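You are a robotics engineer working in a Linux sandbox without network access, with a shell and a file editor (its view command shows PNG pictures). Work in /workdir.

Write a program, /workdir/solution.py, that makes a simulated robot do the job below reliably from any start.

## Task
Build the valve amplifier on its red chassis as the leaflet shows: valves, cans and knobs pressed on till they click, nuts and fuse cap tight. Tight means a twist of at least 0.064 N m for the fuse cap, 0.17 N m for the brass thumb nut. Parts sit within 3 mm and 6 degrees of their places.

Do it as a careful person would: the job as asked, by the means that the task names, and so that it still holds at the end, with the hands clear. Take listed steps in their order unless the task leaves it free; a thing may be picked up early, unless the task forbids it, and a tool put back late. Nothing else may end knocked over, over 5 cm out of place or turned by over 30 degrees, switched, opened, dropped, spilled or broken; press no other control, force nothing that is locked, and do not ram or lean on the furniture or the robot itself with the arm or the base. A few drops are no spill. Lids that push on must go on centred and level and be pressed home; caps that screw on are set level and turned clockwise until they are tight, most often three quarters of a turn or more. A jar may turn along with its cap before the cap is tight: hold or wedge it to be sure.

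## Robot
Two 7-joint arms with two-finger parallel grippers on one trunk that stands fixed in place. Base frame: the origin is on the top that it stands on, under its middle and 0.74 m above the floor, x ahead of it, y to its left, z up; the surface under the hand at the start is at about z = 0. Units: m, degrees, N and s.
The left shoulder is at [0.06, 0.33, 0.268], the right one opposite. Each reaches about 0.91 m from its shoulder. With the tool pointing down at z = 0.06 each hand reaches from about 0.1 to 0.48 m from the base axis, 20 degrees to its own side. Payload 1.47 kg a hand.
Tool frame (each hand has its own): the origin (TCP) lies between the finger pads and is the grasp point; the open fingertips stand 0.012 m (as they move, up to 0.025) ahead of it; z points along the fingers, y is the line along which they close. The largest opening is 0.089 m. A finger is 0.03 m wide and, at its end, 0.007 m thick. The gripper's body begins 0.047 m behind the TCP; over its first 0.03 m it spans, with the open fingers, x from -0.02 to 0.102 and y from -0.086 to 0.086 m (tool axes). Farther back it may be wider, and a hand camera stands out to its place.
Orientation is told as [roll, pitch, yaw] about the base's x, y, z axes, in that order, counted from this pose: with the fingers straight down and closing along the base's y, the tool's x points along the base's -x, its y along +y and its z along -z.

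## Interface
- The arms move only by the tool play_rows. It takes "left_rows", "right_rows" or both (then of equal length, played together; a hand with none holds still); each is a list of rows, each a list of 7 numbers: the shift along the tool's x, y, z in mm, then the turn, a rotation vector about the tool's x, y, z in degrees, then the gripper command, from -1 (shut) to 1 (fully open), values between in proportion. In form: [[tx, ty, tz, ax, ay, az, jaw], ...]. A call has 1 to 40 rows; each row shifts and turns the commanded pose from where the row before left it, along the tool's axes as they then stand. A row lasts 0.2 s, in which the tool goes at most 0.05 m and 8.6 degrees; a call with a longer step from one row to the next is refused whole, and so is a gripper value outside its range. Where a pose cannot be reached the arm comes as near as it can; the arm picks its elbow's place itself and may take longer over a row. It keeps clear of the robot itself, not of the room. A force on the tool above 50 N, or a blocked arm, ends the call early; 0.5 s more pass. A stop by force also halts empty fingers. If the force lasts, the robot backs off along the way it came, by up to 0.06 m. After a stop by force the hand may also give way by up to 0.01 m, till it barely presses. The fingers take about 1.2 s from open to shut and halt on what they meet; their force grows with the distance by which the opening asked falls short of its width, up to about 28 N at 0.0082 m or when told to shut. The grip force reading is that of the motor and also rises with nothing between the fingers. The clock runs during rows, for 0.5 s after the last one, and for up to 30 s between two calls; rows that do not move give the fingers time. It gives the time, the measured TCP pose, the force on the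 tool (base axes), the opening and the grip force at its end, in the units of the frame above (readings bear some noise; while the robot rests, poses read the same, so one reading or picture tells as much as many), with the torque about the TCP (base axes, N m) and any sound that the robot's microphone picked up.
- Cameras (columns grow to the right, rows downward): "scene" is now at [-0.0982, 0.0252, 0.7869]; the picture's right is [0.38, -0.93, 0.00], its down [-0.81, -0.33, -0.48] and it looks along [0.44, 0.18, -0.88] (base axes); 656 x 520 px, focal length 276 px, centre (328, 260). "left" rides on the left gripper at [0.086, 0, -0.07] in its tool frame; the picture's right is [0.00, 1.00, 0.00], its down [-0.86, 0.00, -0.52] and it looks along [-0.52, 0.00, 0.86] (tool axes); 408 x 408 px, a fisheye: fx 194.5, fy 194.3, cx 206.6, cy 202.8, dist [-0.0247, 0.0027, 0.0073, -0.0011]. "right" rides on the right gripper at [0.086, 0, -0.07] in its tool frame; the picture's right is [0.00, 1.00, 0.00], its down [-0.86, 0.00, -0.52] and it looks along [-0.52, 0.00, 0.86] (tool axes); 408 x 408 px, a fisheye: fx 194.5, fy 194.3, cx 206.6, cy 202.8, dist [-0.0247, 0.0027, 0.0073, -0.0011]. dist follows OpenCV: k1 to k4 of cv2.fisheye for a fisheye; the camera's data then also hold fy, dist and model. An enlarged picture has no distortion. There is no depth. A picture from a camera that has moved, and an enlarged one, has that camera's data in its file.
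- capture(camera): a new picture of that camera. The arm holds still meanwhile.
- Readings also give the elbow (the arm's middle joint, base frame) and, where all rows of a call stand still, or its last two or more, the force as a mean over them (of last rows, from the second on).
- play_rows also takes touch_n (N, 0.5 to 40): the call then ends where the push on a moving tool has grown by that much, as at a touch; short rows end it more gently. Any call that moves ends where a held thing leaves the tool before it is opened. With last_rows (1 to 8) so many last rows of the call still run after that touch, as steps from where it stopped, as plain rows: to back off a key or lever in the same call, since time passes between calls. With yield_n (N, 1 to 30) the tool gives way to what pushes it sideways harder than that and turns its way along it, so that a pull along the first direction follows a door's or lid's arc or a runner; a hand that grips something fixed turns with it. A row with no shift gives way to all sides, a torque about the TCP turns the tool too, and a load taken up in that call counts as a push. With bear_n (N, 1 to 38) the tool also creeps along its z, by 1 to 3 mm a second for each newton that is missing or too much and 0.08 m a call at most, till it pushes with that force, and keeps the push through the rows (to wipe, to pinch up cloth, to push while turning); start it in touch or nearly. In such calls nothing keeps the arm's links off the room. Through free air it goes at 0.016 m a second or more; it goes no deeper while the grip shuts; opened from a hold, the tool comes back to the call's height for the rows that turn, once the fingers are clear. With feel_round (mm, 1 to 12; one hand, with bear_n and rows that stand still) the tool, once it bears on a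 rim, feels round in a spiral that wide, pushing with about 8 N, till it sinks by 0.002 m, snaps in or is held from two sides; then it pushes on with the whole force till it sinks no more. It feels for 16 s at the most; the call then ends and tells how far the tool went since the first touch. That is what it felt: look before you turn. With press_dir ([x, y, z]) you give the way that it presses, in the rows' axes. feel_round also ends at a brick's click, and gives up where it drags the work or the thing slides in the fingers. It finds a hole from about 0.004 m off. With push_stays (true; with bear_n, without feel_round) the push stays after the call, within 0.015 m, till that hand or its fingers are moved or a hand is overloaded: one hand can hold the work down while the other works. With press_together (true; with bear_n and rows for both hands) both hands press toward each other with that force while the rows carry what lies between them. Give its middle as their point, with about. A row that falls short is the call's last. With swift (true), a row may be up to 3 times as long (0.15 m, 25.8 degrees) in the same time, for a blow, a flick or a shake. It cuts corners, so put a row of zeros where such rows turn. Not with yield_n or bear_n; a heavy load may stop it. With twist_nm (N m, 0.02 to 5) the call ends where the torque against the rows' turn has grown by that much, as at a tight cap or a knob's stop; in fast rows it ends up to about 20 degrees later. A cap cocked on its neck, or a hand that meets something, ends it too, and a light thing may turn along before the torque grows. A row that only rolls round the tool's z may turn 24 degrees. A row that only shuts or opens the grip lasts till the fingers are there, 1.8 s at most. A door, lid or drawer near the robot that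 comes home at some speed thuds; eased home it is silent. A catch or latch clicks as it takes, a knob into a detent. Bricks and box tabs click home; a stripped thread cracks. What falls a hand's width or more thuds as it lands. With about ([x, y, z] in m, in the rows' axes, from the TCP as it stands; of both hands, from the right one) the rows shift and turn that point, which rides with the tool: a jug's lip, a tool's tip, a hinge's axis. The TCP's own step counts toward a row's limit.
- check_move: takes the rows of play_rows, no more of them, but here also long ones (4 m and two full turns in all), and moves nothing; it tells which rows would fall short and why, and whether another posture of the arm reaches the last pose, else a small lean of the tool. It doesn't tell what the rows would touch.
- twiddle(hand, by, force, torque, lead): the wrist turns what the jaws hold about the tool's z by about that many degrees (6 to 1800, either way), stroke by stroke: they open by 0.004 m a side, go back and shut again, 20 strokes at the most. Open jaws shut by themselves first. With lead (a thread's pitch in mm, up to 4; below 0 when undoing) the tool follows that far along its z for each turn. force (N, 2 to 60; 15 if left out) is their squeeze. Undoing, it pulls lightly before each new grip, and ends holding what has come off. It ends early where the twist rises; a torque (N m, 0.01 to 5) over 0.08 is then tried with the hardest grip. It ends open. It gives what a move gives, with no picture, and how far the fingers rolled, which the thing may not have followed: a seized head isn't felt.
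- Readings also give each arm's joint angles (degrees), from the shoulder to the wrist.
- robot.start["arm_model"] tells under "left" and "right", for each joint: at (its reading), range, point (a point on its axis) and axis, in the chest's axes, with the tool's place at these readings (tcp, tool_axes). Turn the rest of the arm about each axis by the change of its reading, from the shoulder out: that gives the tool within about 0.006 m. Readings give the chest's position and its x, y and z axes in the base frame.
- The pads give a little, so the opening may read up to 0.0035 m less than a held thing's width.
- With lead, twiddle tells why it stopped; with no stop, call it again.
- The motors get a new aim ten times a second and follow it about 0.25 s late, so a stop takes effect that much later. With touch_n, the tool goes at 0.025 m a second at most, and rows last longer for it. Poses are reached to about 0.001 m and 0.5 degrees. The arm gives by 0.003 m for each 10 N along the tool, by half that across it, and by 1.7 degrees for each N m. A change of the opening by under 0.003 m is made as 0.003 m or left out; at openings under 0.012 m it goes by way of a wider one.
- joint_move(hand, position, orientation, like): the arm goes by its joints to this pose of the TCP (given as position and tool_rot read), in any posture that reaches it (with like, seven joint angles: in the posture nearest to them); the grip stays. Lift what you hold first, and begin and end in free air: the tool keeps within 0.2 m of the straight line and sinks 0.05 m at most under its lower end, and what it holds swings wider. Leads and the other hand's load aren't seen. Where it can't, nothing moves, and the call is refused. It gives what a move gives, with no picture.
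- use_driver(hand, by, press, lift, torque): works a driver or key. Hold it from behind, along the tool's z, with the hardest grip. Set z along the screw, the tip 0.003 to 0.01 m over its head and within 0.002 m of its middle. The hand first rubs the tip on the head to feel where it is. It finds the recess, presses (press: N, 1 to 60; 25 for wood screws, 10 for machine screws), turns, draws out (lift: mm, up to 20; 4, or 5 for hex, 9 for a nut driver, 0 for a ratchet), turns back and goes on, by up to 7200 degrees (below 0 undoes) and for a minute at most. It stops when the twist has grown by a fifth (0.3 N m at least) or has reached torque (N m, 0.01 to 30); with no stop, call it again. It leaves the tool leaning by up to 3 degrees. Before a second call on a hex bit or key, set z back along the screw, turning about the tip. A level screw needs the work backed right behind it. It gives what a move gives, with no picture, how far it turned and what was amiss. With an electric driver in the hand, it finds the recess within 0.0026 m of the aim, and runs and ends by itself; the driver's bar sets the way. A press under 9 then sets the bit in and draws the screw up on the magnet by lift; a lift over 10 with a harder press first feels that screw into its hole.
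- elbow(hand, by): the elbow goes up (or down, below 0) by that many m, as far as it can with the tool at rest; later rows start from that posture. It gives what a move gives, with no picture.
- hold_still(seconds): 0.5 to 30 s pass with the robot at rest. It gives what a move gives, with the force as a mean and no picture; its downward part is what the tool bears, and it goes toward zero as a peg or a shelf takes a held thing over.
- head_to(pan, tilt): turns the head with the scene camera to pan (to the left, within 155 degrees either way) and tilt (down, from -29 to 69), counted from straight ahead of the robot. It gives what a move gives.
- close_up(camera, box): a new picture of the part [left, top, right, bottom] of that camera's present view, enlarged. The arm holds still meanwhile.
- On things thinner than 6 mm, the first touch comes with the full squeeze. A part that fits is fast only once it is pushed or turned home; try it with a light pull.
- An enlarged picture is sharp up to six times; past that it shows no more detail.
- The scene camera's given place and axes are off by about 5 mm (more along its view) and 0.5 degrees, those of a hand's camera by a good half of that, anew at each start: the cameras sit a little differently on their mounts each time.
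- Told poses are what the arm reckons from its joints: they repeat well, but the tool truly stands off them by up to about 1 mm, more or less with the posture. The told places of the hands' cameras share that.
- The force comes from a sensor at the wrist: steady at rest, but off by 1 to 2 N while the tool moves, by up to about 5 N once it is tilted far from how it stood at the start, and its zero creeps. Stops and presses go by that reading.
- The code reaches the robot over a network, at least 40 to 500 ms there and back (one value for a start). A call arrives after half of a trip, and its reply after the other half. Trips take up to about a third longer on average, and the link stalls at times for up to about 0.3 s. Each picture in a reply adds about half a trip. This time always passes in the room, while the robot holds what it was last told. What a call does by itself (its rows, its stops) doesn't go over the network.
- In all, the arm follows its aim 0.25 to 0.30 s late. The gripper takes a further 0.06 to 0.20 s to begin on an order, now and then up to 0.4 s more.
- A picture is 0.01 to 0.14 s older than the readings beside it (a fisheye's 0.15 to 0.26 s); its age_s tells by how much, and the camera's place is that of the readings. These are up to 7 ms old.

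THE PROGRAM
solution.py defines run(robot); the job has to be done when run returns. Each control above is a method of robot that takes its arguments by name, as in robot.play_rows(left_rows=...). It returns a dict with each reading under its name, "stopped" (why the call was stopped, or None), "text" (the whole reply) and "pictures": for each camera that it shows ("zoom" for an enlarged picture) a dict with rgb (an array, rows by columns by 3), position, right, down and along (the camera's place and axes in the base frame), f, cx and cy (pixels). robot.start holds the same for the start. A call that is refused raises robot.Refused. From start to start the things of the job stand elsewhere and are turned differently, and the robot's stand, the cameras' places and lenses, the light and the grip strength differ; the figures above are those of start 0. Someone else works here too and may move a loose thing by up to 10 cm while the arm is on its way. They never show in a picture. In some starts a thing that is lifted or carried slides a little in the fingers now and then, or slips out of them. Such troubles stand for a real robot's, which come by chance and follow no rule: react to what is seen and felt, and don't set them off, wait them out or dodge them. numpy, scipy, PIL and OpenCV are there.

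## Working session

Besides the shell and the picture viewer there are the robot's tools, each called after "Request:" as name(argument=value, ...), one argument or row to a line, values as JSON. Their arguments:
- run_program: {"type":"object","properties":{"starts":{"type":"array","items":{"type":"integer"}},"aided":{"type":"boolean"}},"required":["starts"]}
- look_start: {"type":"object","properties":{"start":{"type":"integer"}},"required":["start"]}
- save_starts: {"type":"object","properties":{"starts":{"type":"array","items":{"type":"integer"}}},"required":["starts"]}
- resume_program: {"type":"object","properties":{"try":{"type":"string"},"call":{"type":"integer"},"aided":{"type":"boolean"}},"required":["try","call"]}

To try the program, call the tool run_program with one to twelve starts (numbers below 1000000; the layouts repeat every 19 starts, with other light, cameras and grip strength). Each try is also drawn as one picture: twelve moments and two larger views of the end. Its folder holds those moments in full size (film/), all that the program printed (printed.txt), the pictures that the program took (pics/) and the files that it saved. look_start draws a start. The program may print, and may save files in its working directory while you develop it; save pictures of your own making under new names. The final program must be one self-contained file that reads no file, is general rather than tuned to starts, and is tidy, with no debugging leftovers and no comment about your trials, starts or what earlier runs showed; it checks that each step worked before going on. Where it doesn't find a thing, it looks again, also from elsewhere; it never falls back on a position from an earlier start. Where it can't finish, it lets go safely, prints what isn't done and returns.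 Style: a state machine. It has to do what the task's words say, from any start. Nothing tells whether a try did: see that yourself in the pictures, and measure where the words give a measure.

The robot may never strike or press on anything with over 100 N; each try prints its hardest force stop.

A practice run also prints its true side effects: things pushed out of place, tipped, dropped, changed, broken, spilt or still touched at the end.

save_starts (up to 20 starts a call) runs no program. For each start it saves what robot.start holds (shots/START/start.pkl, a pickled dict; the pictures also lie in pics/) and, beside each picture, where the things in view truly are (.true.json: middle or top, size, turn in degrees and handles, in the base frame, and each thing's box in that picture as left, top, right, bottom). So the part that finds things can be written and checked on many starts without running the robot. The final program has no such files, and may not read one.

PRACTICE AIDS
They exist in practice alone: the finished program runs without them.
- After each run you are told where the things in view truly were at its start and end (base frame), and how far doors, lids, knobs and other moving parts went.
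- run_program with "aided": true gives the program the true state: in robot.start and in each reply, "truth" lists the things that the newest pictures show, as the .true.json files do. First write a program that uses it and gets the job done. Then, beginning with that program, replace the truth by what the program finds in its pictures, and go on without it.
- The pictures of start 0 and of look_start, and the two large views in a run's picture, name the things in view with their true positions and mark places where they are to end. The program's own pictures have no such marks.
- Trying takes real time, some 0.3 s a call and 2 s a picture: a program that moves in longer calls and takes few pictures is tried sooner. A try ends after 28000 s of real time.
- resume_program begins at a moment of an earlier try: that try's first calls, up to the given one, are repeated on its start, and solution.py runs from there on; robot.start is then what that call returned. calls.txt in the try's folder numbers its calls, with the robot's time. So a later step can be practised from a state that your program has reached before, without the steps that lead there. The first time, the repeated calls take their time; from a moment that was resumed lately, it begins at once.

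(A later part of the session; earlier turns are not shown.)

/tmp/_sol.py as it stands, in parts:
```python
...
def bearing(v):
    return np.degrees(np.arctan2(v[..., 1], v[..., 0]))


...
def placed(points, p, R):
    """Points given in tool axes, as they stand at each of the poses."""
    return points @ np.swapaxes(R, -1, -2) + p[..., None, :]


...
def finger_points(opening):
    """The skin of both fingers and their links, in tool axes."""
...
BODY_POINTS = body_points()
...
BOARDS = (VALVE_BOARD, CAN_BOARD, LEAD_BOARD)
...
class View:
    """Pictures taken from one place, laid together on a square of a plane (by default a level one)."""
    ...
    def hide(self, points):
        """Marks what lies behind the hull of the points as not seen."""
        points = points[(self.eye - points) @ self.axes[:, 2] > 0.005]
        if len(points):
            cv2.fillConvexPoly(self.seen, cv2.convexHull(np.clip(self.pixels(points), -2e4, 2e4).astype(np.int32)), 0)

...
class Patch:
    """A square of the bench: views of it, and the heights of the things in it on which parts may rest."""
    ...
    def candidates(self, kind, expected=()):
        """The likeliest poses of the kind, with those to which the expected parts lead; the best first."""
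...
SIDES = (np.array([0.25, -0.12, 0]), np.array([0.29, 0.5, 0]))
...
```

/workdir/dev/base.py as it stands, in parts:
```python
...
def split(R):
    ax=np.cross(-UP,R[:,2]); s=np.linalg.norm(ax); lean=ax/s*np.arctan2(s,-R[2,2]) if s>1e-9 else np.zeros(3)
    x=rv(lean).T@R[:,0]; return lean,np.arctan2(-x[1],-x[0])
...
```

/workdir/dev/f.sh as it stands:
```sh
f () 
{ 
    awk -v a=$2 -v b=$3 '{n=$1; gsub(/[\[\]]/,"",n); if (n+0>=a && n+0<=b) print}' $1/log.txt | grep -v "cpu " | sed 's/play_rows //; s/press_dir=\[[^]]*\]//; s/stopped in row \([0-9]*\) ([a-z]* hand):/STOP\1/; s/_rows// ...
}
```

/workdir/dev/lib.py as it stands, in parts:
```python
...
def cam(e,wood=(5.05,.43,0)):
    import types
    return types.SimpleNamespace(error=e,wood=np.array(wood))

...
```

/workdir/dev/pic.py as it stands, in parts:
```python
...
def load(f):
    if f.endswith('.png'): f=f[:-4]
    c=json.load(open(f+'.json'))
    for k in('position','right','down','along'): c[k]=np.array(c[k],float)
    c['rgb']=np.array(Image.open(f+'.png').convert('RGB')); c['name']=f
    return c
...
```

Request:
run_program(
  starts=[100,101,102,104,105,106,108,110,112,113,115,117],
  aided=true,
)

```text
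start 100: the program ran to its end; ended at 624 s after 444 calls; force stops 0; side effects: none; picture: runs/041_start100/film.png
truly, at the start (base frame, m): amplifier chassis middle [0.275, 0.225, 0.077], turned -90.0 degrees; fuse middle [0.23, 0.01, 0.025], turned -90.0 degrees; valve guard middle [0.375, -0.07, 0.02], turned -90.0 degrees; small valve middle [0.318, 0.461, 0.019], turned -171.0 degrees; screening can middle [0.284, 0.377, 0.014], turned -90.0 degrees; power valve middle [0.305, 0.01, 0.053], turned -90.0 degrees; small valve middle [0.399, 0.41, 0.02], turned -167.0 degrees; screening can middle [0.323, 0.581, 0.023], turned 68.0 degrees; power valve middle [0.305, -0.07, 0.053], turned -90.0 degrees; rectifier valve middle [0.293, -0.122, 0.024], turned 21.0 degrees; cream knob middle [0.221, 0.503, 0.019], turned -80.0 degrees; cream knob middle [0.179, 0.6, 0.014], turned -36.0 degrees; cream knob middle [0.234, 0.396, 0.019], turned 85.0 degrees; fuse cap middle [0.253, -0.073, 0.021], turned -85.0 degrees; brass thumb nut middle [0.255, -0.199, 0.016], turned -16.0 degrees; brass thumb nut middle [0.079, -0.127, 0.007], turned 168.0 degrees
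truly, at the end (base frame, m): amplifier chassis middle [0.275, 0.225, 0.077], turned -90.0 degrees; fuse middle [0.23, 0.01, 0.025], turned -90.0 degrees; valve guard middle [0.294, 0.071, 0.009], turned -180.0 degrees; small valve middle [0.318, 0.461, 0.019], turned -171.0 degrees; screening can middle [0.284, 0.377, 0.014], turned -90.0 degrees; power valve middle [0.305, 0.01, 0.053], turned -90.0 degrees; small valve middle [0.399, 0.41, 0.02], turned -167.0 degrees; screening can middle [0.323, 0.581, 0.023], turned 68.0 degrees; power valve middle [0.305, -0.07, 0.053], turned -90.0 degrees; rectifier valve middle [0.291, -0.118, 0.024], turned 103.0 degrees; cream knob middle [0.221, 0.503, 0.019], turned -80.0 degrees; cream knob middle [0.179, 0.6, 0.014], turned -36.0 degrees; cream knob middle [0.234, 0.396, 0.019], turned 85.0 degrees; fuse cap middle [0.248, -0.072, 0.02], turned 171.0 degrees; brass thumb nut middle [0.255, -0.199, 0.016], turned -16.0 degrees; brass thumb nut middle [0.079, -0.127, 0.007], turned 168.0 degrees
guard: injected
guard: the fingers cannot get at the valve guard
guard: no valve guard was found
guard: no valve guard was found
guard: no valve guard was found
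dev stop
end t=624 calls=444 real=1242 cpu=201  INJ search Xclear_way@82 clear_way drag clear_way drag clear_way drag search search search search search search search Xsearch@224 search search search search search search search search Xsearch@330 search search search clear_way drag search search search search Xsearch@443

start 101: the program ran to its end; ended at 557 s after 341 calls; force stops 0; side effects: none; picture: runs/041_start101/film.png
truly, at the start (base frame, m): amplifier chassis middle [0.252, 0.224, 0.077], turned -99.0 degrees; fuse middle [0.23, 0.01, 0.025], turned -90.0 degrees; valve guard middle [0.375, -0.07, 0.02], turned -90.0 degrees; small valve middle [0.115, 0.547, 0.011], turned -48.0 degrees; screening can middle [0.406, 0.494, 0.023], turned -16.0 degrees; power valve middle [0.305, -0.024, 0.024], turned -7.0 degrees; small valve middle [0.26, 0.587, 0.019], turned -20.0 degrees; screening can middle [0.236, 0.412, 0.023], turned -19.0 degrees; power valve middle [0.305, -0.07, 0.053], turned -90.0 degrees; rectifier valve middle [0.304, -0.187, 0.024], turned -10.0 degrees; cream knob middle [0.262, 0.533, 0.019], turned -2.0 degrees; cream knob middle [0.208, 0.549, 0.019], turned -170.0 degrees; cream knob middle [0.383, 0.645, 0.01], turned -13.0 degrees; fuse cap middle [0.171, -0.113, 0.011], turned -167.0 degrees; brass thumb nut middle [0.267, -0.122, 0.016], turned 104.0 degrees; brass thumb nut middle [0.216, -0.184, 0.016], turned 76.0 degrees
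truly, at the end (base frame, m): amplifier chassis middle [0.252, 0.224, 0.077], turned -99.0 degrees; fuse middle [0.179, 0.145, 0.061], turned -73.0 degrees; valve guard middle [0.247, 0.224, 0.138], turned -99.0 degrees; small valve middle [0.115, 0.547, 0.011], turned -48.0 degrees; screening can middle [0.406, 0.494, 0.023], turned -16.0 degrees; power valve middle [0.308, -0.036, 0.024], turned -71.0 degrees; small valve middle [0.26, 0.587, 0.019], turned -20.0 degrees; screening can middle [0.236, 0.412, 0.023], turned -19.0 degrees; power valve middle [0.305, -0.07, 0.053], turned -90.0 degrees; rectifier valve middle [0.305, -0.183, 0.024], turned 72.0 degrees; cream knob middle [0.262, 0.533, 0.019], turned -2.0 degrees; cream knob middle [0.208, 0.549, 0.019], turned -170.0 degrees; cream knob middle [0.383, 0.645, 0.01], turned -13.0 degrees; fuse cap middle [0.171, -0.113, 0.011], turned -167.0 degrees; brass thumb nut middle [0.267, -0.122, 0.016], turned 104.0 degrees; brass thumb nut middle [0.216, -0.184, 0.016], turned 76.0 degrees
guard: injected
guard: the fingers met something on their way to the part
guard: the fingers met something on their way to the part
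guard: the fingers met something on their way to the part
guard: the fingers met something on their way to the part
guard: the fingers met something on their way to the part
guard: the fingers met something on their way to the part
guard: the fingers met something on their way to the part
guard: the fingers met something on their way to the part
guard: the fingers met something on their way to the part
guard: the fingers met something on their way to the part
guard t=480 INJ search Xpick@97 Xpick@111 Xpick@137 Xpick@151 Xpick@165 Xpick@191 Xpick@205 Xpick@219 Xpick@245 Xpick@261
fuse: injected
fuse t=552 INJ search
The amplifier is built.
end t=557 calls=341 real=903 cpu=101

start 102: the program ran to its end; ended at 619 s after 474 calls; force stops 2, the hardest at 56 N; side effects: none; picture: runs/041_start102/film.png
truly, at the start (base frame, m): amplifier chassis middle [0.306, 0.222, 0.077], turned 5.0 degrees; fuse middle [0.237, 0.011, 0.025], turned -91.0 degrees; valve guard middle [0.381, -0.07, 0.02], turned -91.0 degrees; small valve middle [0.269, 0.432, 0.019], turned 162.0 degrees; screening can middle [0.301, 0.588, 0.023], turned 137.0 degrees; power valve middle [0.255, -0.172, 0.024], turned 10.0 degrees; small valve middle [0.383, 0.343, 0.011], turned 141.0 degrees; screening can middle [0.393, 0.593, 0.023], turned 124.0 degrees; power valve middle [0.329, -0.042, 0.024], turned 38.0 degrees; rectifier valve middle [0.271, -0.106, 0.024], turned -122.0 degrees; cream knob middle [0.138, 0.45, 0.01], turned -123.0 degrees; cream knob middle [0.356, 0.463, 0.019], turned -89.0 degrees; cream knob middle [0.394, 0.526, 0.019], turned 63.0 degrees; fuse cap middle [0.219, -0.075, 0.021], turned -34.0 degrees; brass thumb nut middle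 [0.318, -0.198, 0.016], turned 135.0 degrees; brass thumb nut middle [0.322, 0.076, 0.011], turned 174.0 degrees
truly, at the end (base frame, m): amplifier chassis middle [0.306, 0.222, 0.077], turned 5.0 degrees; fuse middle [0.237, 0.011, 0.025], turned -91.0 degrees; valve guard middle [0.208, 0.097, 0.003], turned 7.0 degrees; small valve middle [0.269, 0.432, 0.019], turned 162.0 degrees; screening can middle [0.301, 0.588, 0.023], turned 137.0 degrees; power valve middle [0.255, -0.17, 0.025], turned 91.0 degrees; small valve middle [0.383, 0.343, 0.011], turned 141.0 degrees; screening can middle [0.393, 0.593, 0.023], turned 124.0 degrees; power valve middle [0.329, -0.041, 0.024], turned 37.0 degrees; rectifier valve middle [0.268, -0.104, 0.024], turned 156.0 degrees; cream knob middle [0.138, 0.45, 0.01], turned -123.0 degrees; cream knob middle [0.356, 0.463, 0.019], turned -89.0 degrees; cream knob middle [0.394, 0.526, 0.019], turned 63.0 degrees; fuse cap middle [0.223, -0.077, 0.02], turned -27.0 degrees; brass thumb nut middle [0.318, -0.198, 0.016], turned 135.0 degrees; brass thumb nut middle [0.323, 0.074, 0.011], turned -180.0 degrees
guard: injected
guard: the fingers cannot get at the valve guard
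guard: the left hand did not get there: stopped in row 15 (left hand): the force on the tool passed its limit at 50 N (the readings are from after the stop); the commanded pose is now the measured one
guard: the left hand did not get there: stopped in row 16 (left hand): the force on the tool passed its limit at 56 N (the readings are from after the stop); the commanded pose is now the measured one
guard: no valve guard was found
guard: no valve guard was found
guard: the fingers met something on their way to the part
guard: the valve guard cannot be drawn out
guard: the valve guard cannot be drawn out
Not done: guard, fuse
end t=619 calls=474 real=1252 cpu=203  INJ search Xclear_way@81 clear_way drag clear_way drag clear_way drag clear_way drag clear_way drag Xpick@152 Xpick@165 search search search search search search search Xsearch@291 search search search search search search search search Xsearch@394 search search search Xpick@445 clear_way Xdrag@466 clear_way Xdrag@472

start 104: the program ran to its end; ended at 275 s after 179 calls; force stops 0; side effects: none; picture: runs/041_start104/film.png
truly, at the start (base frame, m): amplifier chassis middle [0.275, 0.225, 0.077], turned -90.0 degrees; valve guard middle [0.375, -0.07, 0.02], turned -90.0 degrees; small valve middle [0.299, 0.568, 0.02], turned 13.0 degrees; screening can middle [0.318, 0.453, 0.023], turned 24.0 degrees; power valve middle [0.305, 0.01, 0.053], turned -90.0 degrees; small valve middle [0.212, 0.497, 0.02], turned 141.0 degrees; screening can middle [0.406, 0.601, 0.023], turned 46.0 degrees; power valve middle [0.318, -0.1, 0.024], turned 115.0 degrees; rectifier valve middle [0.28, -0.169, 0.023], turned 43.0 degrees; cream knob middle [0.2, 0.609, 0.014], turned 32.0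 degrees; cream knob middle [0.341, 0.399, 0.019], turned -147.0 degrees; cream knob middle [0.255, 0.451, 0.019], turned 135.0 degrees; fuse cap middle [0.217, -0.092, 0.02], turned 4.0 degrees; brass thumb nut middle [0.261, -0.106, 0.016], turned 107.0 degrees; brass thumb nut middle [0.26, -0.058, 0.016], turned -162.0 degrees; blue plug middle [0.447, 0.503, 0.015], turned 35.0 degrees
truly, at the end (base frame, m): amplifier chassis middle [0.275, 0.225, 0.077], turned -90.0 degrees; fuse middle [0.216, 0.134, 0.061], turned 149.0 degrees; valve guard middle [0.27, 0.225, 0.138], turned 90.0 degrees; small valve middle [0.299, 0.568, 0.02], turned 13.0 degrees; screening can middle [0.318, 0.453, 0.023], turned 24.0 degrees; power valve middle [0.305, 0.01, 0.053], turned -90.0 degrees; small valve middle [0.212, 0.497, 0.02], turned 141.0 degrees; screening can middle [0.406, 0.601, 0.023], turned 46.0 degrees; power valve middle [0.321, -0.105, 0.024], turned -53.0 degrees; rectifier valve middle [0.28, -0.17, 0.024], turned 45.0 degrees; cream knob middle [0.2, 0.609, 0.014], turned 32.0 degrees; cream knob middle [0.341, 0.399, 0.019], turned -147.0 degrees; cream knob middle [0.255, 0.451, 0.019], turned 135.0 degrees; fuse cap middle [0.217, -0.092, 0.02], turned 4.0 degrees; brass thumb nut middle [0.261, -0.106, 0.016], turned 107.0 degrees; brass thumb nut middle [0.26, -0.058, 0.016], turned -162.0 degrees
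guard: injected
guard: the fingers cannot get at the valve guard
guard t=206 INJ search Xclear_way@82 clear_way drag put_down
fuse: injected
fuse t=271 INJ search
The amplifier is built.
end t=274 calls=179 real=557 cpu=80

start 105: the program ran to its end; ended at 296 s after 186 calls; force stops 0; side effects: none; picture: runs/041_start105/film.png
truly, at the start (base frame, m): amplifier chassis middle [0.29, 0.231, 0.077], turned -147.0 degrees; fuse middle [0.23, 0.01, 0.025], turned -90.0 degrees; valve guard middle [0.375, -0.07, 0.02], turned -90.0 degrees; small valve middle [0.338, 0.464, 0.02], turned 93.0 degrees; screening can middle [0.337, 0.552, 0.023], turned 47.0 degrees; power valve middle [0.305, 0.01, 0.053], turned -90.0 degrees; small valve middle [0.296, 0.461, 0.019], turned 30.0 degrees; screening can middle [0.363, 0.41, 0.023], turned -174.0 degrees; power valve middle [0.284, -0.094, 0.024], turned 51.0 degrees; rectifier valve middle [0.144, -0.038, 0.015], turned -62.0 degrees; cream knob middle [0.147, 0.535, 0.01], turned 135.0 degrees; cream knob middle [0.386, 0.466, 0.019], turned 139.0 degrees; cream knob middle [0.205, 0.571, 0.019], turned -149.0 degrees; fuse cap middle [0.347, -0.247, 0.011], turned 97.0 degrees; brass thumb nut middle [0.22, -0.2, 0.016], turned -179.0 degrees; brass thumb nut middle [0.28, -0.211, 0.011], turned -112.0 degrees
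truly, at the end (base frame, m): amplifier chassis middle [0.289, 0.232, 0.077], turned -147.0 degrees; fuse middle [0.182, 0.232, 0.061], turned -108.0 degrees; valve guard middle [0.287, 0.235, 0.138], turned -147.0 degrees; small valve middle [0.338, 0.464, 0.02], turned 93.0 degrees; screening can middle [0.337, 0.552, 0.023], turned 47.0 degrees; power valve middle [0.305, 0.009, 0.053], turned -90.0 degrees; small valve middle [0.296, 0.461, 0.019], turned 30.0 degrees; screening can middle [0.363, 0.41, 0.023], turned -174.0 degrees; power valve middle [0.284, -0.095, 0.024], turned 51.0 degrees; rectifier valve middle [0.144, -0.038, 0.015], turned -62.0 degrees; cream knob middle [0.147, 0.535, 0.01], turned 135.0 degrees; cream knob middle [0.386, 0.466, 0.019], turned 139.0 degrees; cream knob middle [0.205, 0.571, 0.019], turned -149.0 degrees; fuse cap middle [0.347, -0.247, 0.011], turned 97.0 degrees; brass thumb nut middle [0.22, -0.201, 0.016], turned -178.0 degrees; brass thumb nut middle [0.28, -0.212, 0.011], turned -114.0 degrees
guard: injected
guard: the fingers cannot get at the valve guard
guard: the valve guard cannot be drawn out
guard t=215 INJ search Xclear_way@86 clear_way drag clear_way Xdrag@109
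fuse: injected
fuse t=291 INJ search
The amplifier is built.
end t=296 calls=186 real=569 cpu=83

start 106: the program ran to its end; ended at 340 s after 212 calls; force stops 0; side effects: none; picture: runs/041_start106/film.png
truly, at the start (base frame, m): amplifier chassis middle [0.275, 0.225, 0.077], turned -90.0 degrees; fuse middle [0.23, 0.01, 0.025], turned -90.0 degrees; valve guard middle [0.375, -0.07, 0.02], turned -90.0 degrees; small valve middle [0.287, 0.472, 0.02], turned -138.0 degrees; screening can middle [0.227, 0.551, 0.023], turned 60.0 degrees; power valve middle [0.313, -0.023, 0.024], turned 0.0 degrees; small valve middle [0.343, 0.578, 0.02], turned -180.0 degrees; screening can middle [0.304, 0.537, 0.023], turned 85.0 degrees; power valve middle [0.305, -0.07, 0.053], turned -90.0 degrees; rectifier valve middle [0.305, -0.15, 0.047], turned -90.0 degrees; cream knob middle [0.381, 0.413, 0.019], turned -172.0 degrees; cream knob middle [0.342, 0.435, 0.019], turned 100.0 degrees; cream knob middle [0.393, 0.472, 0.019], turned -45.0 degrees; fuse cap middle [0.235, -0.201, 0.021], turned -95.0 degrees; brass thumb nut middle [0.292, -0.212, 0.01], turned 2.0 degrees; brass thumb nut middle [0.192, -0.155, 0.016], turned 65.0 degrees
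truly, at the end (base frame, m): amplifier chassis middle [0.275, 0.225, 0.077], turned -90.0 degrees; fuse middle [0.216, 0.135, 0.061], turned -71.0 degrees; valve guard middle [0.269, 0.225, 0.138], turned -90.0 degrees; small valve middle [0.287, 0.472, 0.02], turned -138.0 degrees; screening can middle [0.227, 0.551, 0.023], turned 60.0 degrees; power valve middle [0.36, -0.302, 0.042], turned 141.0 degrees; small valve middle [0.343, 0.578, 0.02], turned -180.0 degrees; screening can middle [0.304, 0.537, 0.023], turned 85.0 degrees; power valve middle [0.305, -0.07, 0.053], turned -90.0 degrees; rectifier valve middle [0.305, -0.15, 0.047], turned -90.0 degrees; cream knob middle [0.381, 0.413, 0.019], turned -172.0 degrees; cream knob middle [0.342, 0.435, 0.019], turned 100.0 degrees; cream knob middle [0.393, 0.472, 0.019], turned -45.0 degrees; fuse cap middle [0.239, -0.203, 0.02], turned -18.0 degrees; brass thumb nut middle [0.293, -0.212, 0.01], turned 3.0 degrees; brass thumb nut middle [0.192, -0.155, 0.016], turned 65.0 degrees
guard: injected
guard t=191 INJ search put_down
fuse: injected
fuse t=336 INJ search clear_way put_down
The amplifier is built.
end t=340 calls=212 real=780 cpu=84

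start 108: the program ran to its end; ended at 620 s after 657 calls; force stops 0; side effects: none; picture: runs/041_start108/film.png
truly, at the start (base frame, m): amplifier chassis middle [0.303, 0.228, 0.077], turned 16.0 degrees; fuse middle [0.23, 0.01, 0.025], turned -90.0 degrees; valve guard middle [0.375, -0.07, 0.02], turned -90.0 degrees; small valve middle [0.223, 0.313, 0.011], turned -80.0 degrees; screening can middle [0.357, 0.609, 0.021], turned -31.0 degrees; power valve middle [0.305, 0.01, 0.053], turned -90.0 degrees; small valve middle [0.345, 0.53, 0.02], turned -65.0 degrees; screening can middle [0.414, 0.43, 0.022], turned 66.0 degrees; power valve middle [0.257, -0.143, 0.024], turned 52.0 degrees; rectifier valve middle [0.251, -0.06, 0.024], turned -119.0 degrees; cream knob middle [0.259, 0.593, 0.019], turned 26.0 degrees; cream knob middle [0.196, 0.491, 0.019], turned -40.0 degrees; cream knob middle [0.244, 0.515, 0.019], turned -173.0 degrees; fuse cap middle [0.172, -0.041, 0.011], turned 170.0 degrees; brass thumb nut middle [0.199, -0.111, 0.016], turned -32.0 degrees; brass thumb nut middle [0.202, -0.183, 0.016], turned -162.0 degrees
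truly, at the end (base frame, m): amplifier chassis middle [0.303, 0.228, 0.077], turned 16.0 degrees; fuse middle [0.166, -0.09, 0.016], turned -135.0 degrees; valve guard middle [0.304, 0.223, 0.138], turned 16.0 degrees; small valve middle [0.223, 0.313, 0.011], turned -80.0 degrees; screening can middle [0.357, 0.609, 0.021], turned -31.0 degrees; power valve middle [0.309, 0.009, 0.053], turned -90.0 degrees; small valve middle [0.345, 0.53, 0.02], turned -65.0 degrees; screening can middle [0.414, 0.43, 0.022], turned 66.0 degrees; power valve middle [0.257, -0.142, 0.025], turned 133.0 degrees; rectifier valve middle [0.25, -0.058, 0.024], turned 156.0 degrees; cream knob middle [0.259, 0.593, 0.019], turned 26.0 degrees; cream knob middle [0.196, 0.491, 0.019], turned -40.0 degrees; cream knob middle [0.244, 0.515, 0.019], turned -173.0 degrees; fuse cap middle [0.172, -0.041, 0.011], turned 170.0 degrees; brass thumb nut middle [0.201, -0.111, 0.016], turned -32.0 degrees; brass thumb nut middle [0.204, -0.183, 0.016], turned -163.0 degrees
guard: injected
guard t=146 INJ search
fuse: injected
fuse: the fingers did not close on the part as they should
fuse: the fingers did not close on the part as they should
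dev stop
end t=620 calls=657 real=1112 cpu=131  INJ search Xpick@276 Xpick@426

start 110: the program ran to its end; ended at 226 s after 151 calls; force stops 0; side effects: none; picture: runs/041_start110/film.png
truly, at the start (base frame, m): amplifier chassis middle [0.292, 0.208, 0.077], turned 22.0 degrees; fuse middle [0.23, 0.01, 0.025], turned -90.0 degrees; valve guard middle [0.375, -0.07, 0.02], turned -90.0 degrees; small valve middle [0.277, 0.595, 0.019], turned 7.0 degrees; screening can middle [0.216, 0.594, 0.023], turned 80.0 degrees; power valve middle [0.313, -0.023, 0.024], turned 117.0 degrees; small valve middle [0.408, 0.451, 0.02], turned -85.0 degrees; screening can middle [0.259, 0.333, 0.014], turned 59.0 degrees; power valve middle [0.305, -0.07, 0.053], turned -90.0 degrees; rectifier valve middle [0.211, -0.122, 0.024], turned 13.0 degrees; cream knob middle [0.406, 0.581, 0.019], turned -118.0 degrees; cream knob middle [0.236, 0.446, 0.019], turned 25.0 degrees; cream knob middle [0.323, 0.523, 0.019], turned 18.0 degrees; fuse cap middle [0.324, -0.264, 0.011], turned 90.0 degrees; brass thumb nut middle [0.18, -0.062, 0.009], turned -57.0 degrees; brass thumb nut middle [0.178, -0.181, 0.011], turned 84.0 degrees
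truly, at the end (base frame, m): amplifier chassis middle [0.292, 0.208, 0.077], turned 22.0 degrees; fuse middle [0.398, 0.188, 0.061], turned 12.0 degrees; valve guard middle [0.293, 0.203, 0.138], turned 22.0 degrees; small valve middle [0.277, 0.595, 0.019], turned 7.0 degrees; screening can middle [0.216, 0.594, 0.023], turned 80.0 degrees; power valve middle [0.313, -0.023, 0.025], turned 118.0 degrees; small valve middle [0.408, 0.451, 0.02], turned -85.0 degrees; screening can middle [0.259, 0.333, 0.014], turned 59.0 degrees; power valve middle [0.305, -0.07, 0.053], turned -90.0 degrees; rectifier valve middle [0.211, -0.122, 0.024], turned 13.0 degrees; cream knob middle [0.406, 0.581, 0.019], turned -118.0 degrees; cream knob middle [0.236, 0.446, 0.019], turned 25.0 degrees; cream knob middle [0.323, 0.523, 0.019], turned 18.0 degrees; fuse cap middle [0.324, -0.264, 0.011], turned 90.0 degrees; brass thumb nut middle [0.18, -0.062, 0.009], turned -57.0 degrees; brass thumb nut middle [0.178, -0.181, 0.011], turned 84.0 degrees
guard: injected
guard t=148 INJ search
fuse: injected
fuse t=222 INJ search
The amplifier is built.
end t=226 calls=151 real=547 cpu=53

start 112: the program ran to its end; ended at 280 s after 187 calls; force stops 0; side effects: none; picture: runs/041_start112/film.png
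truly, at the start (base frame, m): amplifier chassis middle [0.299, 0.256, 0.077], turned -7.0 degrees; fuse middle [0.23, 0.01, 0.025], turned -90.0 degrees; valve guard middle [0.375, -0.07, 0.02], turned -90.0 degrees; small valve middle [0.303, 0.444, 0.02], turned 67.0 degrees; screening can middle [0.123, 0.425, 0.014], turned 4.0 degrees; power valve middle [0.305, 0.01, 0.053], turned -90.0 degrees; small valve middle [0.26, 0.58, 0.019], turned -48.0 degrees; screening can middle [0.418, 0.462, 0.023], turned -102.0 degrees; power valve middle [0.305, -0.07, 0.053], turned -90.0 degrees; rectifier valve middle [0.27, -0.284, 0.015], turned -52.0 degrees; cream knob middle [0.342, 0.607, 0.01], turned 40.0 degrees; cream knob middle [0.356, 0.402, 0.019], turned -30.0 degrees; cream knob middle [0.332, 0.495, 0.019], turned 111.0 degrees; fuse cap middle [0.23, -0.045, 0.025], turned -90.0 degrees; brass thumb nut middle [0.191, -0.102, 0.016], turned -32.0 degrees; brass thumb nut middle [0.25, -0.112, 0.016], turned -163.0 degrees
truly, at the end (base frame, m): amplifier chassis middle [0.299, 0.256, 0.077], turned -7.0 degrees; fuse middle [0.381, 0.186, 0.061], turned -20.0 degrees; valve guard middle [0.299, 0.251, 0.138], turned 173.0 degrees; small valve middle [0.303, 0.444, 0.02], turned 67.0 degrees; screening can middle [0.123, 0.425, 0.014], turned 4.0 degrees; power valve middle [0.305, 0.01, 0.053], turned -90.0 degrees; small valve middle [0.26, 0.58, 0.019], turned -48.0 degrees; screening can middle [0.418, 0.462, 0.023], turned -102.0 degrees; power valve middle [0.305, -0.07, 0.053], turned -90.0 degrees; rectifier valve middle [0.27, -0.284, 0.015], turned -52.0 degrees; cream knob middle [0.342, 0.607, 0.01], turned 40.0 degrees; cream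 knob middle [0.356, 0.402, 0.019], turned -30.0 degrees; fuse cap middle [0.23, -0.045, 0.025], turned -90.0 degrees; brass thumb nut middle [0.191, -0.102, 0.016], turned -32.0 degrees; brass thumb nut middle [0.25, -0.112, 0.016], turned -163.0 degrees; blue patch lead middle [0.474, 0.586, 0.011]
guard: injected
guard: the fingers cannot get at the valve guard
guard t=193 INJ search Xclear_way@86 clear_way drag
fuse: injected
fuse t=277 INJ search
The amplifier is built.
end t=280 calls=187 real=537 cpu=70

start 113: the program ran to its end; ended at 422 s after 339 calls; force stops 1, the hardest at 50 N; side effects: none; picture: runs/041_start113/film.png
truly, at the start (base frame, m): amplifier chassis middle [0.296, 0.25, 0.077], turned 178.0 degrees; fuse middle [0.23, 0.01, 0.025], turned -90.0 degrees; valve guard middle [0.375, -0.07, 0.02], turned -90.0 degrees; small valve middle [0.366, 0.579, 0.02], turned 9.0 degrees; screening can middle [0.405, 0.401, 0.023], turned 166.0 degrees; power valve middle [0.316, -0.021, 0.024], turned 128.0 degrees; small valve middle [0.399, 0.49, 0.019], turned -147.0 degrees; screening can middle [0.358, 0.423, 0.023], turned 170.0 degrees; power valve middle [0.305, -0.07, 0.053], turned -90.0 degrees; rectifier valve middle [0.334, -0.228, 0.018], turned -15.0 degrees; cream knob middle [0.254, 0.477, 0.019], turned -65.0 degrees; cream knob middle [0.242, 0.428, 0.019], turned -91.0 degrees; cream knob middle [0.196, 0.451, 0.019], turned -7.0 degrees; fuse cap middle [0.263, -0.152, 0.02], turned -178.0 degrees; brass thumb nut middle [0.177, -0.152, 0.011], turned 80.0 degrees; brass thumb nut middle [0.181, -0.077, 0.011], turned -99.0 degrees
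truly, at the end (base frame, m): amplifier chassis middle [0.296, 0.25, 0.077], turned 178.0 degrees; fuse middle [0.23, 0.01, 0.025], turned -90.0 degrees; valve guard middle [0.266, 0.087, 0.003], turned 178.0 degrees; small valve middle [0.366, 0.579, 0.02], turned 9.0 degrees; screening can middle [0.405, 0.401, 0.023], turned 166.0 degrees; power valve middle [0.316, -0.021, 0.025], turned 130.0 degrees; small valve middle [0.399, 0.49, 0.019], turned -147.0 degrees; screening can middle [0.358, 0.423, 0.023], turned 170.0 degrees; power valve middle [0.305, -0.07, 0.053], turned -90.0 degrees; rectifier valve middle [0.393, -0.255, 0.015], turned -29.0 degrees; cream knob middle [0.254, 0.477, 0.019], turned -65.0 degrees; cream knob middle [0.242, 0.428, 0.019], turned -91.0 degrees; cream knob middle [0.196, 0.451, 0.019], turned -7.0 degrees; fuse cap middle [0.263, -0.152, 0.02], turned -178.0 degrees; brass thumb nut middle [0.177, -0.152, 0.011], turned 80.0 degrees; brass thumb nut middle [0.181, -0.077, 0.01], turned -99.0 degrees
guard: injected
guard: the fingers did not close on the part as they should
guard: the fingers cannot get at the valve guard
guard: the valve guard cannot be drawn out
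guard: the valve guard cannot be drawn out
guard: the valve guard cannot be drawn out
guard: the valve guard cannot be drawn out
guard: the valve guard cannot be drawn out
guard: the valve guard cannot be drawn out
guard: the valve guard cannot be drawn out
guard: the valve guard cannot be drawn out
guard: the valve guard cannot be drawn out
guard: the valve guard cannot be drawn out
no valve guard was found
dev stop
end t=422 calls=339 real=897 cpu=159  INJ search Xpick@93 Xclear_way@109 clear_way Xdrag@129 clear_way Xdrag@135 clear_way Xdrag@141 clear_way Xdrag@161 clear_way Xdrag@167 clear_way Xdrag@173 clear_way Xdrag@193 clear_way Xdrag@199 clear_way Xdrag@205 search clear_way Xdrag@249 search search search search search search Xsearch@339

start 115: the program ran to its end; ended at 256 s after 170 calls; force stops 0; side effects: none; picture: runs/041_start115/film.png
truly, at the start (base frame, m): amplifier chassis middle [0.285, 0.213, 0.077], turned -90.0 degrees; fuse middle [0.23, -0.003, 0.025], turned -89.0 degrees; valve guard middle [0.376, -0.081, 0.02], turned -89.0 degrees; small valve middle [0.261, 0.489, 0.019], turned -59.0 degrees; screening can middle [0.301, 0.609, 0.021], turned -31.0 degrees; power valve middle [0.305, -0.002, 0.053], turned -89.0 degrees; small valve middle [0.202, 0.594, 0.019], turned -161.0 degrees; screening can middle [0.271, 0.399, 0.023], turned -6.0 degrees; power valve middle [0.316, -0.052, 0.024], turned -103.0 degrees; rectifier valve middle [0.249, -0.186, 0.024], turned -58.0 degrees; cream knob middle [0.319, 0.545, 0.019], turned -111.0 degrees; cream knob middle [0.381, 0.403, 0.019], turned -112.0 degrees; cream knob middle [0.399, 0.542, 0.019], turned -44.0 degrees; fuse cap middle [0.231,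 -0.058, 0.025], turned -89.0 degrees; brass thumb nut middle [0.206, -0.113, 0.016], turned 166.0 degrees; brass thumb nut middle [0.196, -0.172, 0.016], turned -21.0 degrees
truly, at the end (base frame, m): amplifier chassis middle [0.285, 0.213, 0.077], turned -90.0 degrees; fuse middle [0.226, 0.123, 0.061], turned -163.0 degrees; valve guard middle [0.28, 0.213, 0.138], turned 90.0 degrees; small valve middle [0.261, 0.489, 0.019], turned -59.0 degrees; screening can middle [0.301, 0.609, 0.021], turned -31.0 degrees; power valve middle [0.305, -0.002, 0.053], turned -89.0 degrees; small valve middle [0.202, 0.594, 0.019], turned -161.0 degrees; screening can middle [0.271, 0.399, 0.023], turned -6.0 degrees; power valve middle [0.316, -0.052, 0.025], turned -102.0 degrees; rectifier valve middle [0.252, -0.184, 0.024], turned 24.0 degrees; cream knob middle [0.319, 0.545, 0.019], turned -111.0 degrees; cream knob middle [0.381, 0.403, 0.019], turned -112.0 degrees; cream knob middle [0.399, 0.542, 0.019], turned -44.0 degrees; fuse cap middle [0.231, -0.058, 0.025], turned -89.0 degrees; brass thumb nut middle [0.206, -0.113, 0.016], turned 166.0 degrees; brass thumb nut middle [0.196, -0.172, 0.016], turned -21.0 degrees
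guard: injected
guard: the fingers cannot get at the valve guard
guard t=184 INJ search Xclear_way@82 clear_way drag
fuse: injected
fuse t=252 INJ search
The amplifier is built.
end t=256 calls=170 real=584 cpu=73

start 117: the program ran to its end; ended at 218 s after 151 calls; force stops 0; side effects: none; picture: runs/041_start117/film.png
truly, at the start (base frame, m): amplifier chassis middle [0.275, 0.225, 0.077], turned -90.0 degrees; fuse middle [0.23, 0.01, 0.025], turned -90.0 degrees; valve guard middle [0.375, -0.07, 0.02], turned -90.0 degrees; small valve middle [0.328, 0.406, 0.02], turned -43.0 degrees; screening can middle [0.419, 0.437, 0.023], turned -12.0 degrees; power valve middle [0.305, 0.01, 0.053], turned -90.0 degrees; small valve middle [0.352, 0.529, 0.02], turned 172.0 degrees; screening can middle [0.385, 0.357, 0.014], turned 38.0 degrees; power valve middle [0.26, -0.216, 0.021], turned -109.0 degrees; rectifier valve middle [0.314, -0.212, 0.02], turned -111.0 degrees; cream knob middle [0.27, 0.5, 0.019], turned -177.0 degrees; cream knob middle [0.272, 0.43, 0.019], turned 144.0 degrees; cream knob middle [0.249, 0.557, 0.019], turned 139.0 degrees; fuse cap middle [0.21, -0.185, 0.021], turned -84.0 degrees; brass thumb nut middle [0.273, -0.117, 0.016], turned 144.0 degrees; brass thumb nut middle [0.181, -0.118, 0.009], turned -114.0 degrees
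truly, at the end (base frame, m): amplifier chassis middle [0.275, 0.225, 0.077], turned -90.0 degrees; fuse middle [0.217, 0.135, 0.061], turned -89.0 degrees; valve guard middle [0.271, 0.226, 0.138], turned 90.0 degrees; small valve middle [0.328, 0.406, 0.02], turned -43.0 degrees; screening can middle [0.419, 0.437, 0.023], turned -12.0 degrees; power valve middle [0.305, 0.01, 0.053], turned -90.0 degrees; small valve middle [0.352, 0.529, 0.02], turned 172.0 degrees; screening can middle [0.385, 0.357, 0.014], turned 38.0 degrees; power valve middle [0.259, -0.217, 0.021], turned -112.0 degrees; rectifier valve middle [0.314, -0.212, 0.02], turned -110.0 degrees; cream knob middle [0.27, 0.5, 0.019], turned -177.0 degrees; cream knob middle [0.272, 0.43, 0.019], turned 144.0 degrees; cream knob middle [0.249, 0.557, 0.019], turned 139.0 degrees; fuse cap middle [0.209, -0.186, 0.02], turned -85.0 degrees; brass thumb nut middle [0.273, -0.117, 0.016], turned 144.0 degrees; brass thumb nut middle [0.181, -0.118, 0.009], turned -114.0 degrees
guard: injected
guard t=152 INJ search
fuse: injected
fuse t=214 INJ search
The amplifier is built.
end t=218 calls=151 real=471 cpu=54
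```

```bash
cd /workdir/runs; . ../dev/f.sh; echo 108; grep -h "INSPECT fuse\|SETBACK" 041_start108/log.txt | cut -c1-150 | sed -n '3,12p;$p'; grep -c "INSPECT fuse \[" 041_start108/log.txt; echo 113;  grep -h "INSPECT valve\|SETBACK" 041_start113/log.txt | cut -c1-150 | sed -n 3,9p; f 041_start113 90 94 150 | sed 's/ q\[.*\]//; s/ T\[[^]]*\]//' | grep -v check_; echo 101; grep -h "INSPECT valve" 041_start101/log.txt | cut -c1-150 | sed -n '2,4p;$p'; grep -B1 "SETBACK the fingers met" 041_start101/log.txt | grep touch | sed 's/ q\[.*\]//; s/ T\[[^]]*\]//; s/play_rows//' | cut -c1-110 | head -5; echo 100;  grep -h "INSPECT valve" 041_start100/log.txt | cut -c1-150; echo 102; grep -h "INSPECT valve" 041_start102/log.txt | cut -c1-150
```

```text
108
   [134] == INSPECT fuse
   [140] INSPECT fuse [193.1 -65.1   8.1] -> [193.  -43.2  10.8] [0.02, -0.99, 0.13] s0.95 err[27.  46.8 -5.2] tilt 83/0
   [140] == INSPECT fuse
   [146] INSPECT fuse [193.  -43.2  10.8] -> [193.  -70.2  12.9] [-0.01, 1.0, 0.03] s0.91 err[27.  19.8 -3.1] tilt 88/0
   [146] == INSPECT fuse
   [152] INSPECT fuse [193.  -70.2  12.9] -> [192.9 -44.5  12.7] [-0.0, 1.0, -0.09] s1.13 err[26.9 45.5 -3.3] tilt 95/0
   [152] == INSPECT fuse
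   [158] INSPECT fuse [192.9 -44.5  12.7] -> [193.1 -18.2  13.7] [0.01, 0.99, -0.1] s1.05 err[27.1 71.8 -2.3] tilt 96/0
   [158] == INSPECT fuse
   [164] INSPECT fuse [193.1 -18.2  13.7] -> [192.9 -43.7  12.7] [0.01, -1.0, -0.04] s1.04 err[26.9 46.3 -3.3] tilt 92/0
   [652] == INSPECT fuse
83
113
   [93] SETBACK the fingers did not close on the part as they should
   [103] INSPECT valve guard [264.7  73.8  10.8] -> [266.9  87.4   4. ] [-1.0, 0.04, -0.0] s2.04 err[0.9 0.4 1. ] tilt 90/0
   [109] INSPECT valve guard [266.9  87.4   4. ] -> [266.7  87.3   3.7] [1.0, -0.04, 0.0] s2.09 err[0.7 0.3 0.7] tilt 90/0
   [109] SETBACK the fingers cannot get at the valve guard
   [129] INSPECT valve guard [266.7  87.3   3.7] -> [266.5  87.4   6.6] [-1.0, 0.04, -0.0] s1.56 err[0.5 0.4 3.6] tilt 90/0
   [129] SETBACK the valve guard cannot be drawn out
   [135] INSPECT valve guard [266.5  87.4   6.6] -> [266.5  87.1   6.1] [-1.0, 0.04, -0.0] s1.55 err[0.5 0.1 3.1] tilt 90/0
90 121.2 left=15 swift=True  L [283.3,71.7,51.5] [0.0,-1.6,-7.8] F[-0.2,0.0,0.0] w53.6/0.0
91 123.6 left=10 touch_n=4  L [284.2,71.2,31.3] [-0.1,-1.6,-7.8] F[-0.1,0.2,1.4] w53.6/0.3 STOP9 the force 
92 124.4 left=1  L [284.0,72.2,32.2] [0.0,-1.6,-7.8] F[-0.1,-0.1,-0.1] w53.6/0.0
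93 126.1 left=1  L [284.4,71.3,35.3] [0.0,-1.7,-7.7] F[-0.4,1.1,2.2] w0.0/20.6 stops so far: 1, the harde
   [93] SETBACK the fingers did not close on the part as they should
   [93] == RECOVER guard
94 127.3 left=1  L [284.4,70.1,35.3] [-0.1,-1.6,-7.8] F[-0.1,-0.2,0.0] w8.0/0.1 stops so far: 1, the hard
101
   [92] INSPECT valve guard [329.4  19.7  22.5] -> [329.8  19.9  24.2] [0.88, 0.46, -0.11] s1.88 err[ 0.8 -0.1  0.2] tilt 96/174
   [106] INSPECT valve guard [329.8  19.9  24.2] -> [329.7  20.   23.3] [-0.88, -0.46, 0.11] s1.86 err[ 0.7  0.  -0.7] tilt 84/174
   [132] INSPECT valve guard [329.7  20.   23.3] -> [329.8  20.2  24.3] [0.88, 0.46, -0.11] s1.90 err[0.8 0.2 0.3] tilt 96/174
   [270] INSPECT valve guard [329.8  20.7  23.9] -> [330.   21.1  23.5] [-0.89, -0.44, 0.11] s1.94 err[ 1.   0.1 -0.5] tilt 83/174
97 149.0  left_rows=12 touch_n=4  L [319.8,12.9,56.2] [-0.3,6.5,27.9] F[-0.9,0.3,1.3] w54.0/0.0 stopped in row
111 176.8  left_rows=12 touch_n=4  L [310.1,9.0,57.1] [-0.3,6.2,27.5] F[-0.4,0.5,1.5] w54.0/0.0 stopped in row
137 213.8  left_rows=12 touch_n=4  L [319.1,13.9,56.0] [0.1,-6.4,-152.5] F[-0.3,0.0,1.0] w54.0/0.0 stopped in 
151 242.1  left_rows=12 touch_n=4  L [301.4,4.5,58.1] [-0.3,6.2,27.2] F[-0.9,0.2,2.6] w54.0/0.0 stopped in row
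165 268.3  left_rows=12 touch_n=4  L [310.4,10.2,56.6] [0.1,-6.3,-153.6] F[-0.2,0.0,0.7] w54.0/0.1 stopped in 
100
   [59] INSPECT valve guard [375.  -71.7  19. ] -> [374.7 -71.   19.3] [-0.01, -1.0, -0.0] s2.06 err[-0.3 -1.  -0.7] tilt 90/0
   [82] INSPECT valve guard [311.8  60.1  11.3] -> [312.3  60.5  12.3] [-1.0, 0.02, 0.0] s1.86 err[ 0.3 -1.5  0.3] tilt 90/0
   [88] INSPECT valve guard [312.3  60.5  12.3] -> [312.3  59.9  11.9] [1.0, -0.02, 0.0] s1.81 err[ 0.3 -2.1 -0.1] tilt 90/0
   [99] INSPECT valve guard [284.3  59.9  11.9] -> [293.5  61.2  11.7] [1.0, -0.01, -0.0] s2.06 err[-1.5 -1.8 -0.3] tilt 90/0
   [110] INSPECT valve guard [265.5  61.2  11.7] -> [294.5  66.5   9.6] [-1.0, 0.0, -0.0] s1.40 err[ 0.5 -1.5 -0.4] tilt 90/23
   [116] INSPECT valve guard [294.5  66.5   9.6] -> [293.9  66.3  10.3] [-1.0, 0.01, 0.0] s1.44 err[-0.1 -1.7  0.3] tilt 90/23
   [127] INSPECT valve guard [265.9  66.3  10.3] -> None
   [376] INSPECT valve guard [293.1  67.    9.9] -> [294.2  66.9  10.5] [1.0, -0.01, -0.0] s1.45 err[ 0.2 -1.1  0.5] tilt 90/22
   [387] INSPECT valve guard [266.2  66.9  10.5] -> None
102
   [58] INSPECT valve guard [380.1 -68.8  21.4] -> [380.5 -69.2  19.8] [0.01, 1.0, 0.0] s1.75 err[-0.5  0.8 -0.2] tilt 90/0
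   [81] INSPECT valve guard [310.8 102.2   2.2] -> [311.2 101.8   3. ] [-0.99, -0.11, -0.0] s2.15 err[0.2 0.8 0. ] tilt 90/0
   [87] INSPECT valve guard [311.2 101.8   3. ] -> [310.7 102.2   3.3] [-0.99, -0.11, 0.0] s2.12 err[-0.3  1.2  0.3] tilt 90/0
   [98] INSPECT valve guard [282.7 102.2   3.3] -> [273.3 102.3   3.2] [0.99, 0.11, 0.0] s2.02 err[0.3 0.3 0.2] tilt 90/0
   [110] INSPECT valve guard [245.3 102.3   3.2] -> [239.2 105.3   3.2] [-0.99, -0.11, 0.0] s2.07 err[0.2 1.3 0.2] tilt 90/0
   [121] INSPECT valve guard [267.2 105.3   3.2] -> [273.  106.8   3. ] [0.99, 0.11, -0.0] s2.01 err[-0.   0.8  0. ] tilt 90/0
   [135] INSPECT valve guard [245.  106.8   3. ] -> [239.8 108.6   3.3] [-0.99, -0.12, 0.0] s1.95 err[-0.2  0.6  0.3] tilt 90/0
   [148] INSPECT valve guard [213.5  99.    3.3] -> [208.2  98.7   3.2] [0.99, 0.12, -0.0] s1.99 err[0.2 1.7 0.2] tilt 90/0
   [161] INSPECT valve guard [208.2  98.7   3.2] -> [208.7  98.5   3. ] [0.99, 0.12, 0.0] s2.10 err[0.7 1.5 0. ] tilt 90/0
   [186] INSPECT valve guard [208.7  98.5   3. ] -> None
   [220] INSPECT valve guard [209.  103.2  20.2] -> None
   [440] INSPECT valve guard [208.1  97.7   2.4] -> [208.2  98.6   3.2] [-0.99, -0.12, 0.0] s2.12 err[0.2 1.6 0.2] tilt 90/0
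   [466] INSPECT valve guard [208.2  98.6   3.2] -> [214.2  98.2  12.3] [-0.99, -0.11, -0.0] s1.30 err[6.2 1.2 9.3] tilt 90/0
   [472] INSPECT valve guard [214.2  98.2  12.3] -> [208.3  97.9  12. ] [-0.99, -0.11, -0.0] s1.32 err[0.3 0.9 9. ] tilt 90/0
```

```bash
cd /workdir/dev; grep -n "def \|^import\|^from" lib.py; cat > j4.py <<'E'
from h1 import *
def sviews(run,n0,middle,half=.22):
    rec=[r for r in pickle.load(open(glob.glob(f'/workdir/runs/{run}/rec.pkl')[0],'rb')) if r['n']>=n0 and r['tag']=='survey'][:8]
    V=[]
    for g in(rec[:4],rec[4:]):
        r=g[0]; v=View([x['pic'] for x in g],cam(r['error'],r['wood']),middle,half,.0007)
        for points in (*np.split(finger_points(r['opening']), 2), BODY_POINTS[BODY_POINTS[:, 0] < 0.04]): v.hide(placed(points,*r['pose']))
        V.append(v)
    return V,rec[0]['n']
if __name__=='__main__':
  for run,n0,m in(('041_start113',0,SIDES[0]),('041_start113',110,SIDES[0]),('041_start113',40,SIDES[1]),('041_start102',446,SIDES[0])):
    V,n=sviews(run,n0,m); P=Patch(V,m,.22)
    print(run,n,[(k.name,(b:=P.candidates(k)[0]).centre[:2]*1e3,round(float(bearing(b.axis))),round(float(b.score),2)) for k in BOARDS])
E
python j4.py; grep -n "SURVEY \[" ../runs/041_start113/log.txt | cut -c1-30 | head -5
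```

```text
1:import glob,pickle,json,sys,os,time
2:import numpy as np
3:def build(ns):
7:def logpath(S):
9:def loadlog(S): return pickle.load(open(logpath(S),'rb'))
10:def truth(S):
16:def survey_views(S,h,ns,step=0.0007):
19:def kind_of(name,ns):
22:def draw(view,part,ns,px=180,half=None,gain=1,text=''):
33:def sheet(ims,name='m',width=1800):
39:def cam(e,wood=(5.05,.43,0)):
43:def startof(S): return pickle.load(open(f'/workdir/shots/{S%19}/start.pkl','rb'))
44:def arms(S,ns):
48:    def __init__(s,S): s.start=startof(S)
49:def world(S,ns):
041_start113 19 [('valve board', array([300.4, -69.9]), 0, 1.56), ('can board', array([300.3, -41.4]), 0, 1.08), ('lead board', array([  -9.4, -366.7]), -15, 0.57)]
041_start113 114 [('valve board', array([300.3, -69.9]), 0, 1.79), ('can board', array([300.4, -35.8]), 180, 1.22), ('lead board', array([281.2, 185. ]), 88, 1.22)]
041_start113 42 [('valve board', array([300.6, 468. ]), 180, 0.94), ('can board', array([300.6, 494.7]), 0, 1.88), ('lead board', array([539.5, 559.2]), 90, 1.48)]
041_start102 451 [('valve board', array([305.3, -68.7]), 0, 2.03), ('can board', array([305.7, -41.4]), 180, 1.19), ('lead board', array([  17.4, -394.7]), 12, 0.62)]
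32:   [28] SURVEY [('valve gua
57:   [51] SURVEY [('valve gua
104:   [80] SURVEY [('fuse cap
171:   [123] SURVEY [('fuse ca
243:   [155] SURVEY [('fuse ca
```

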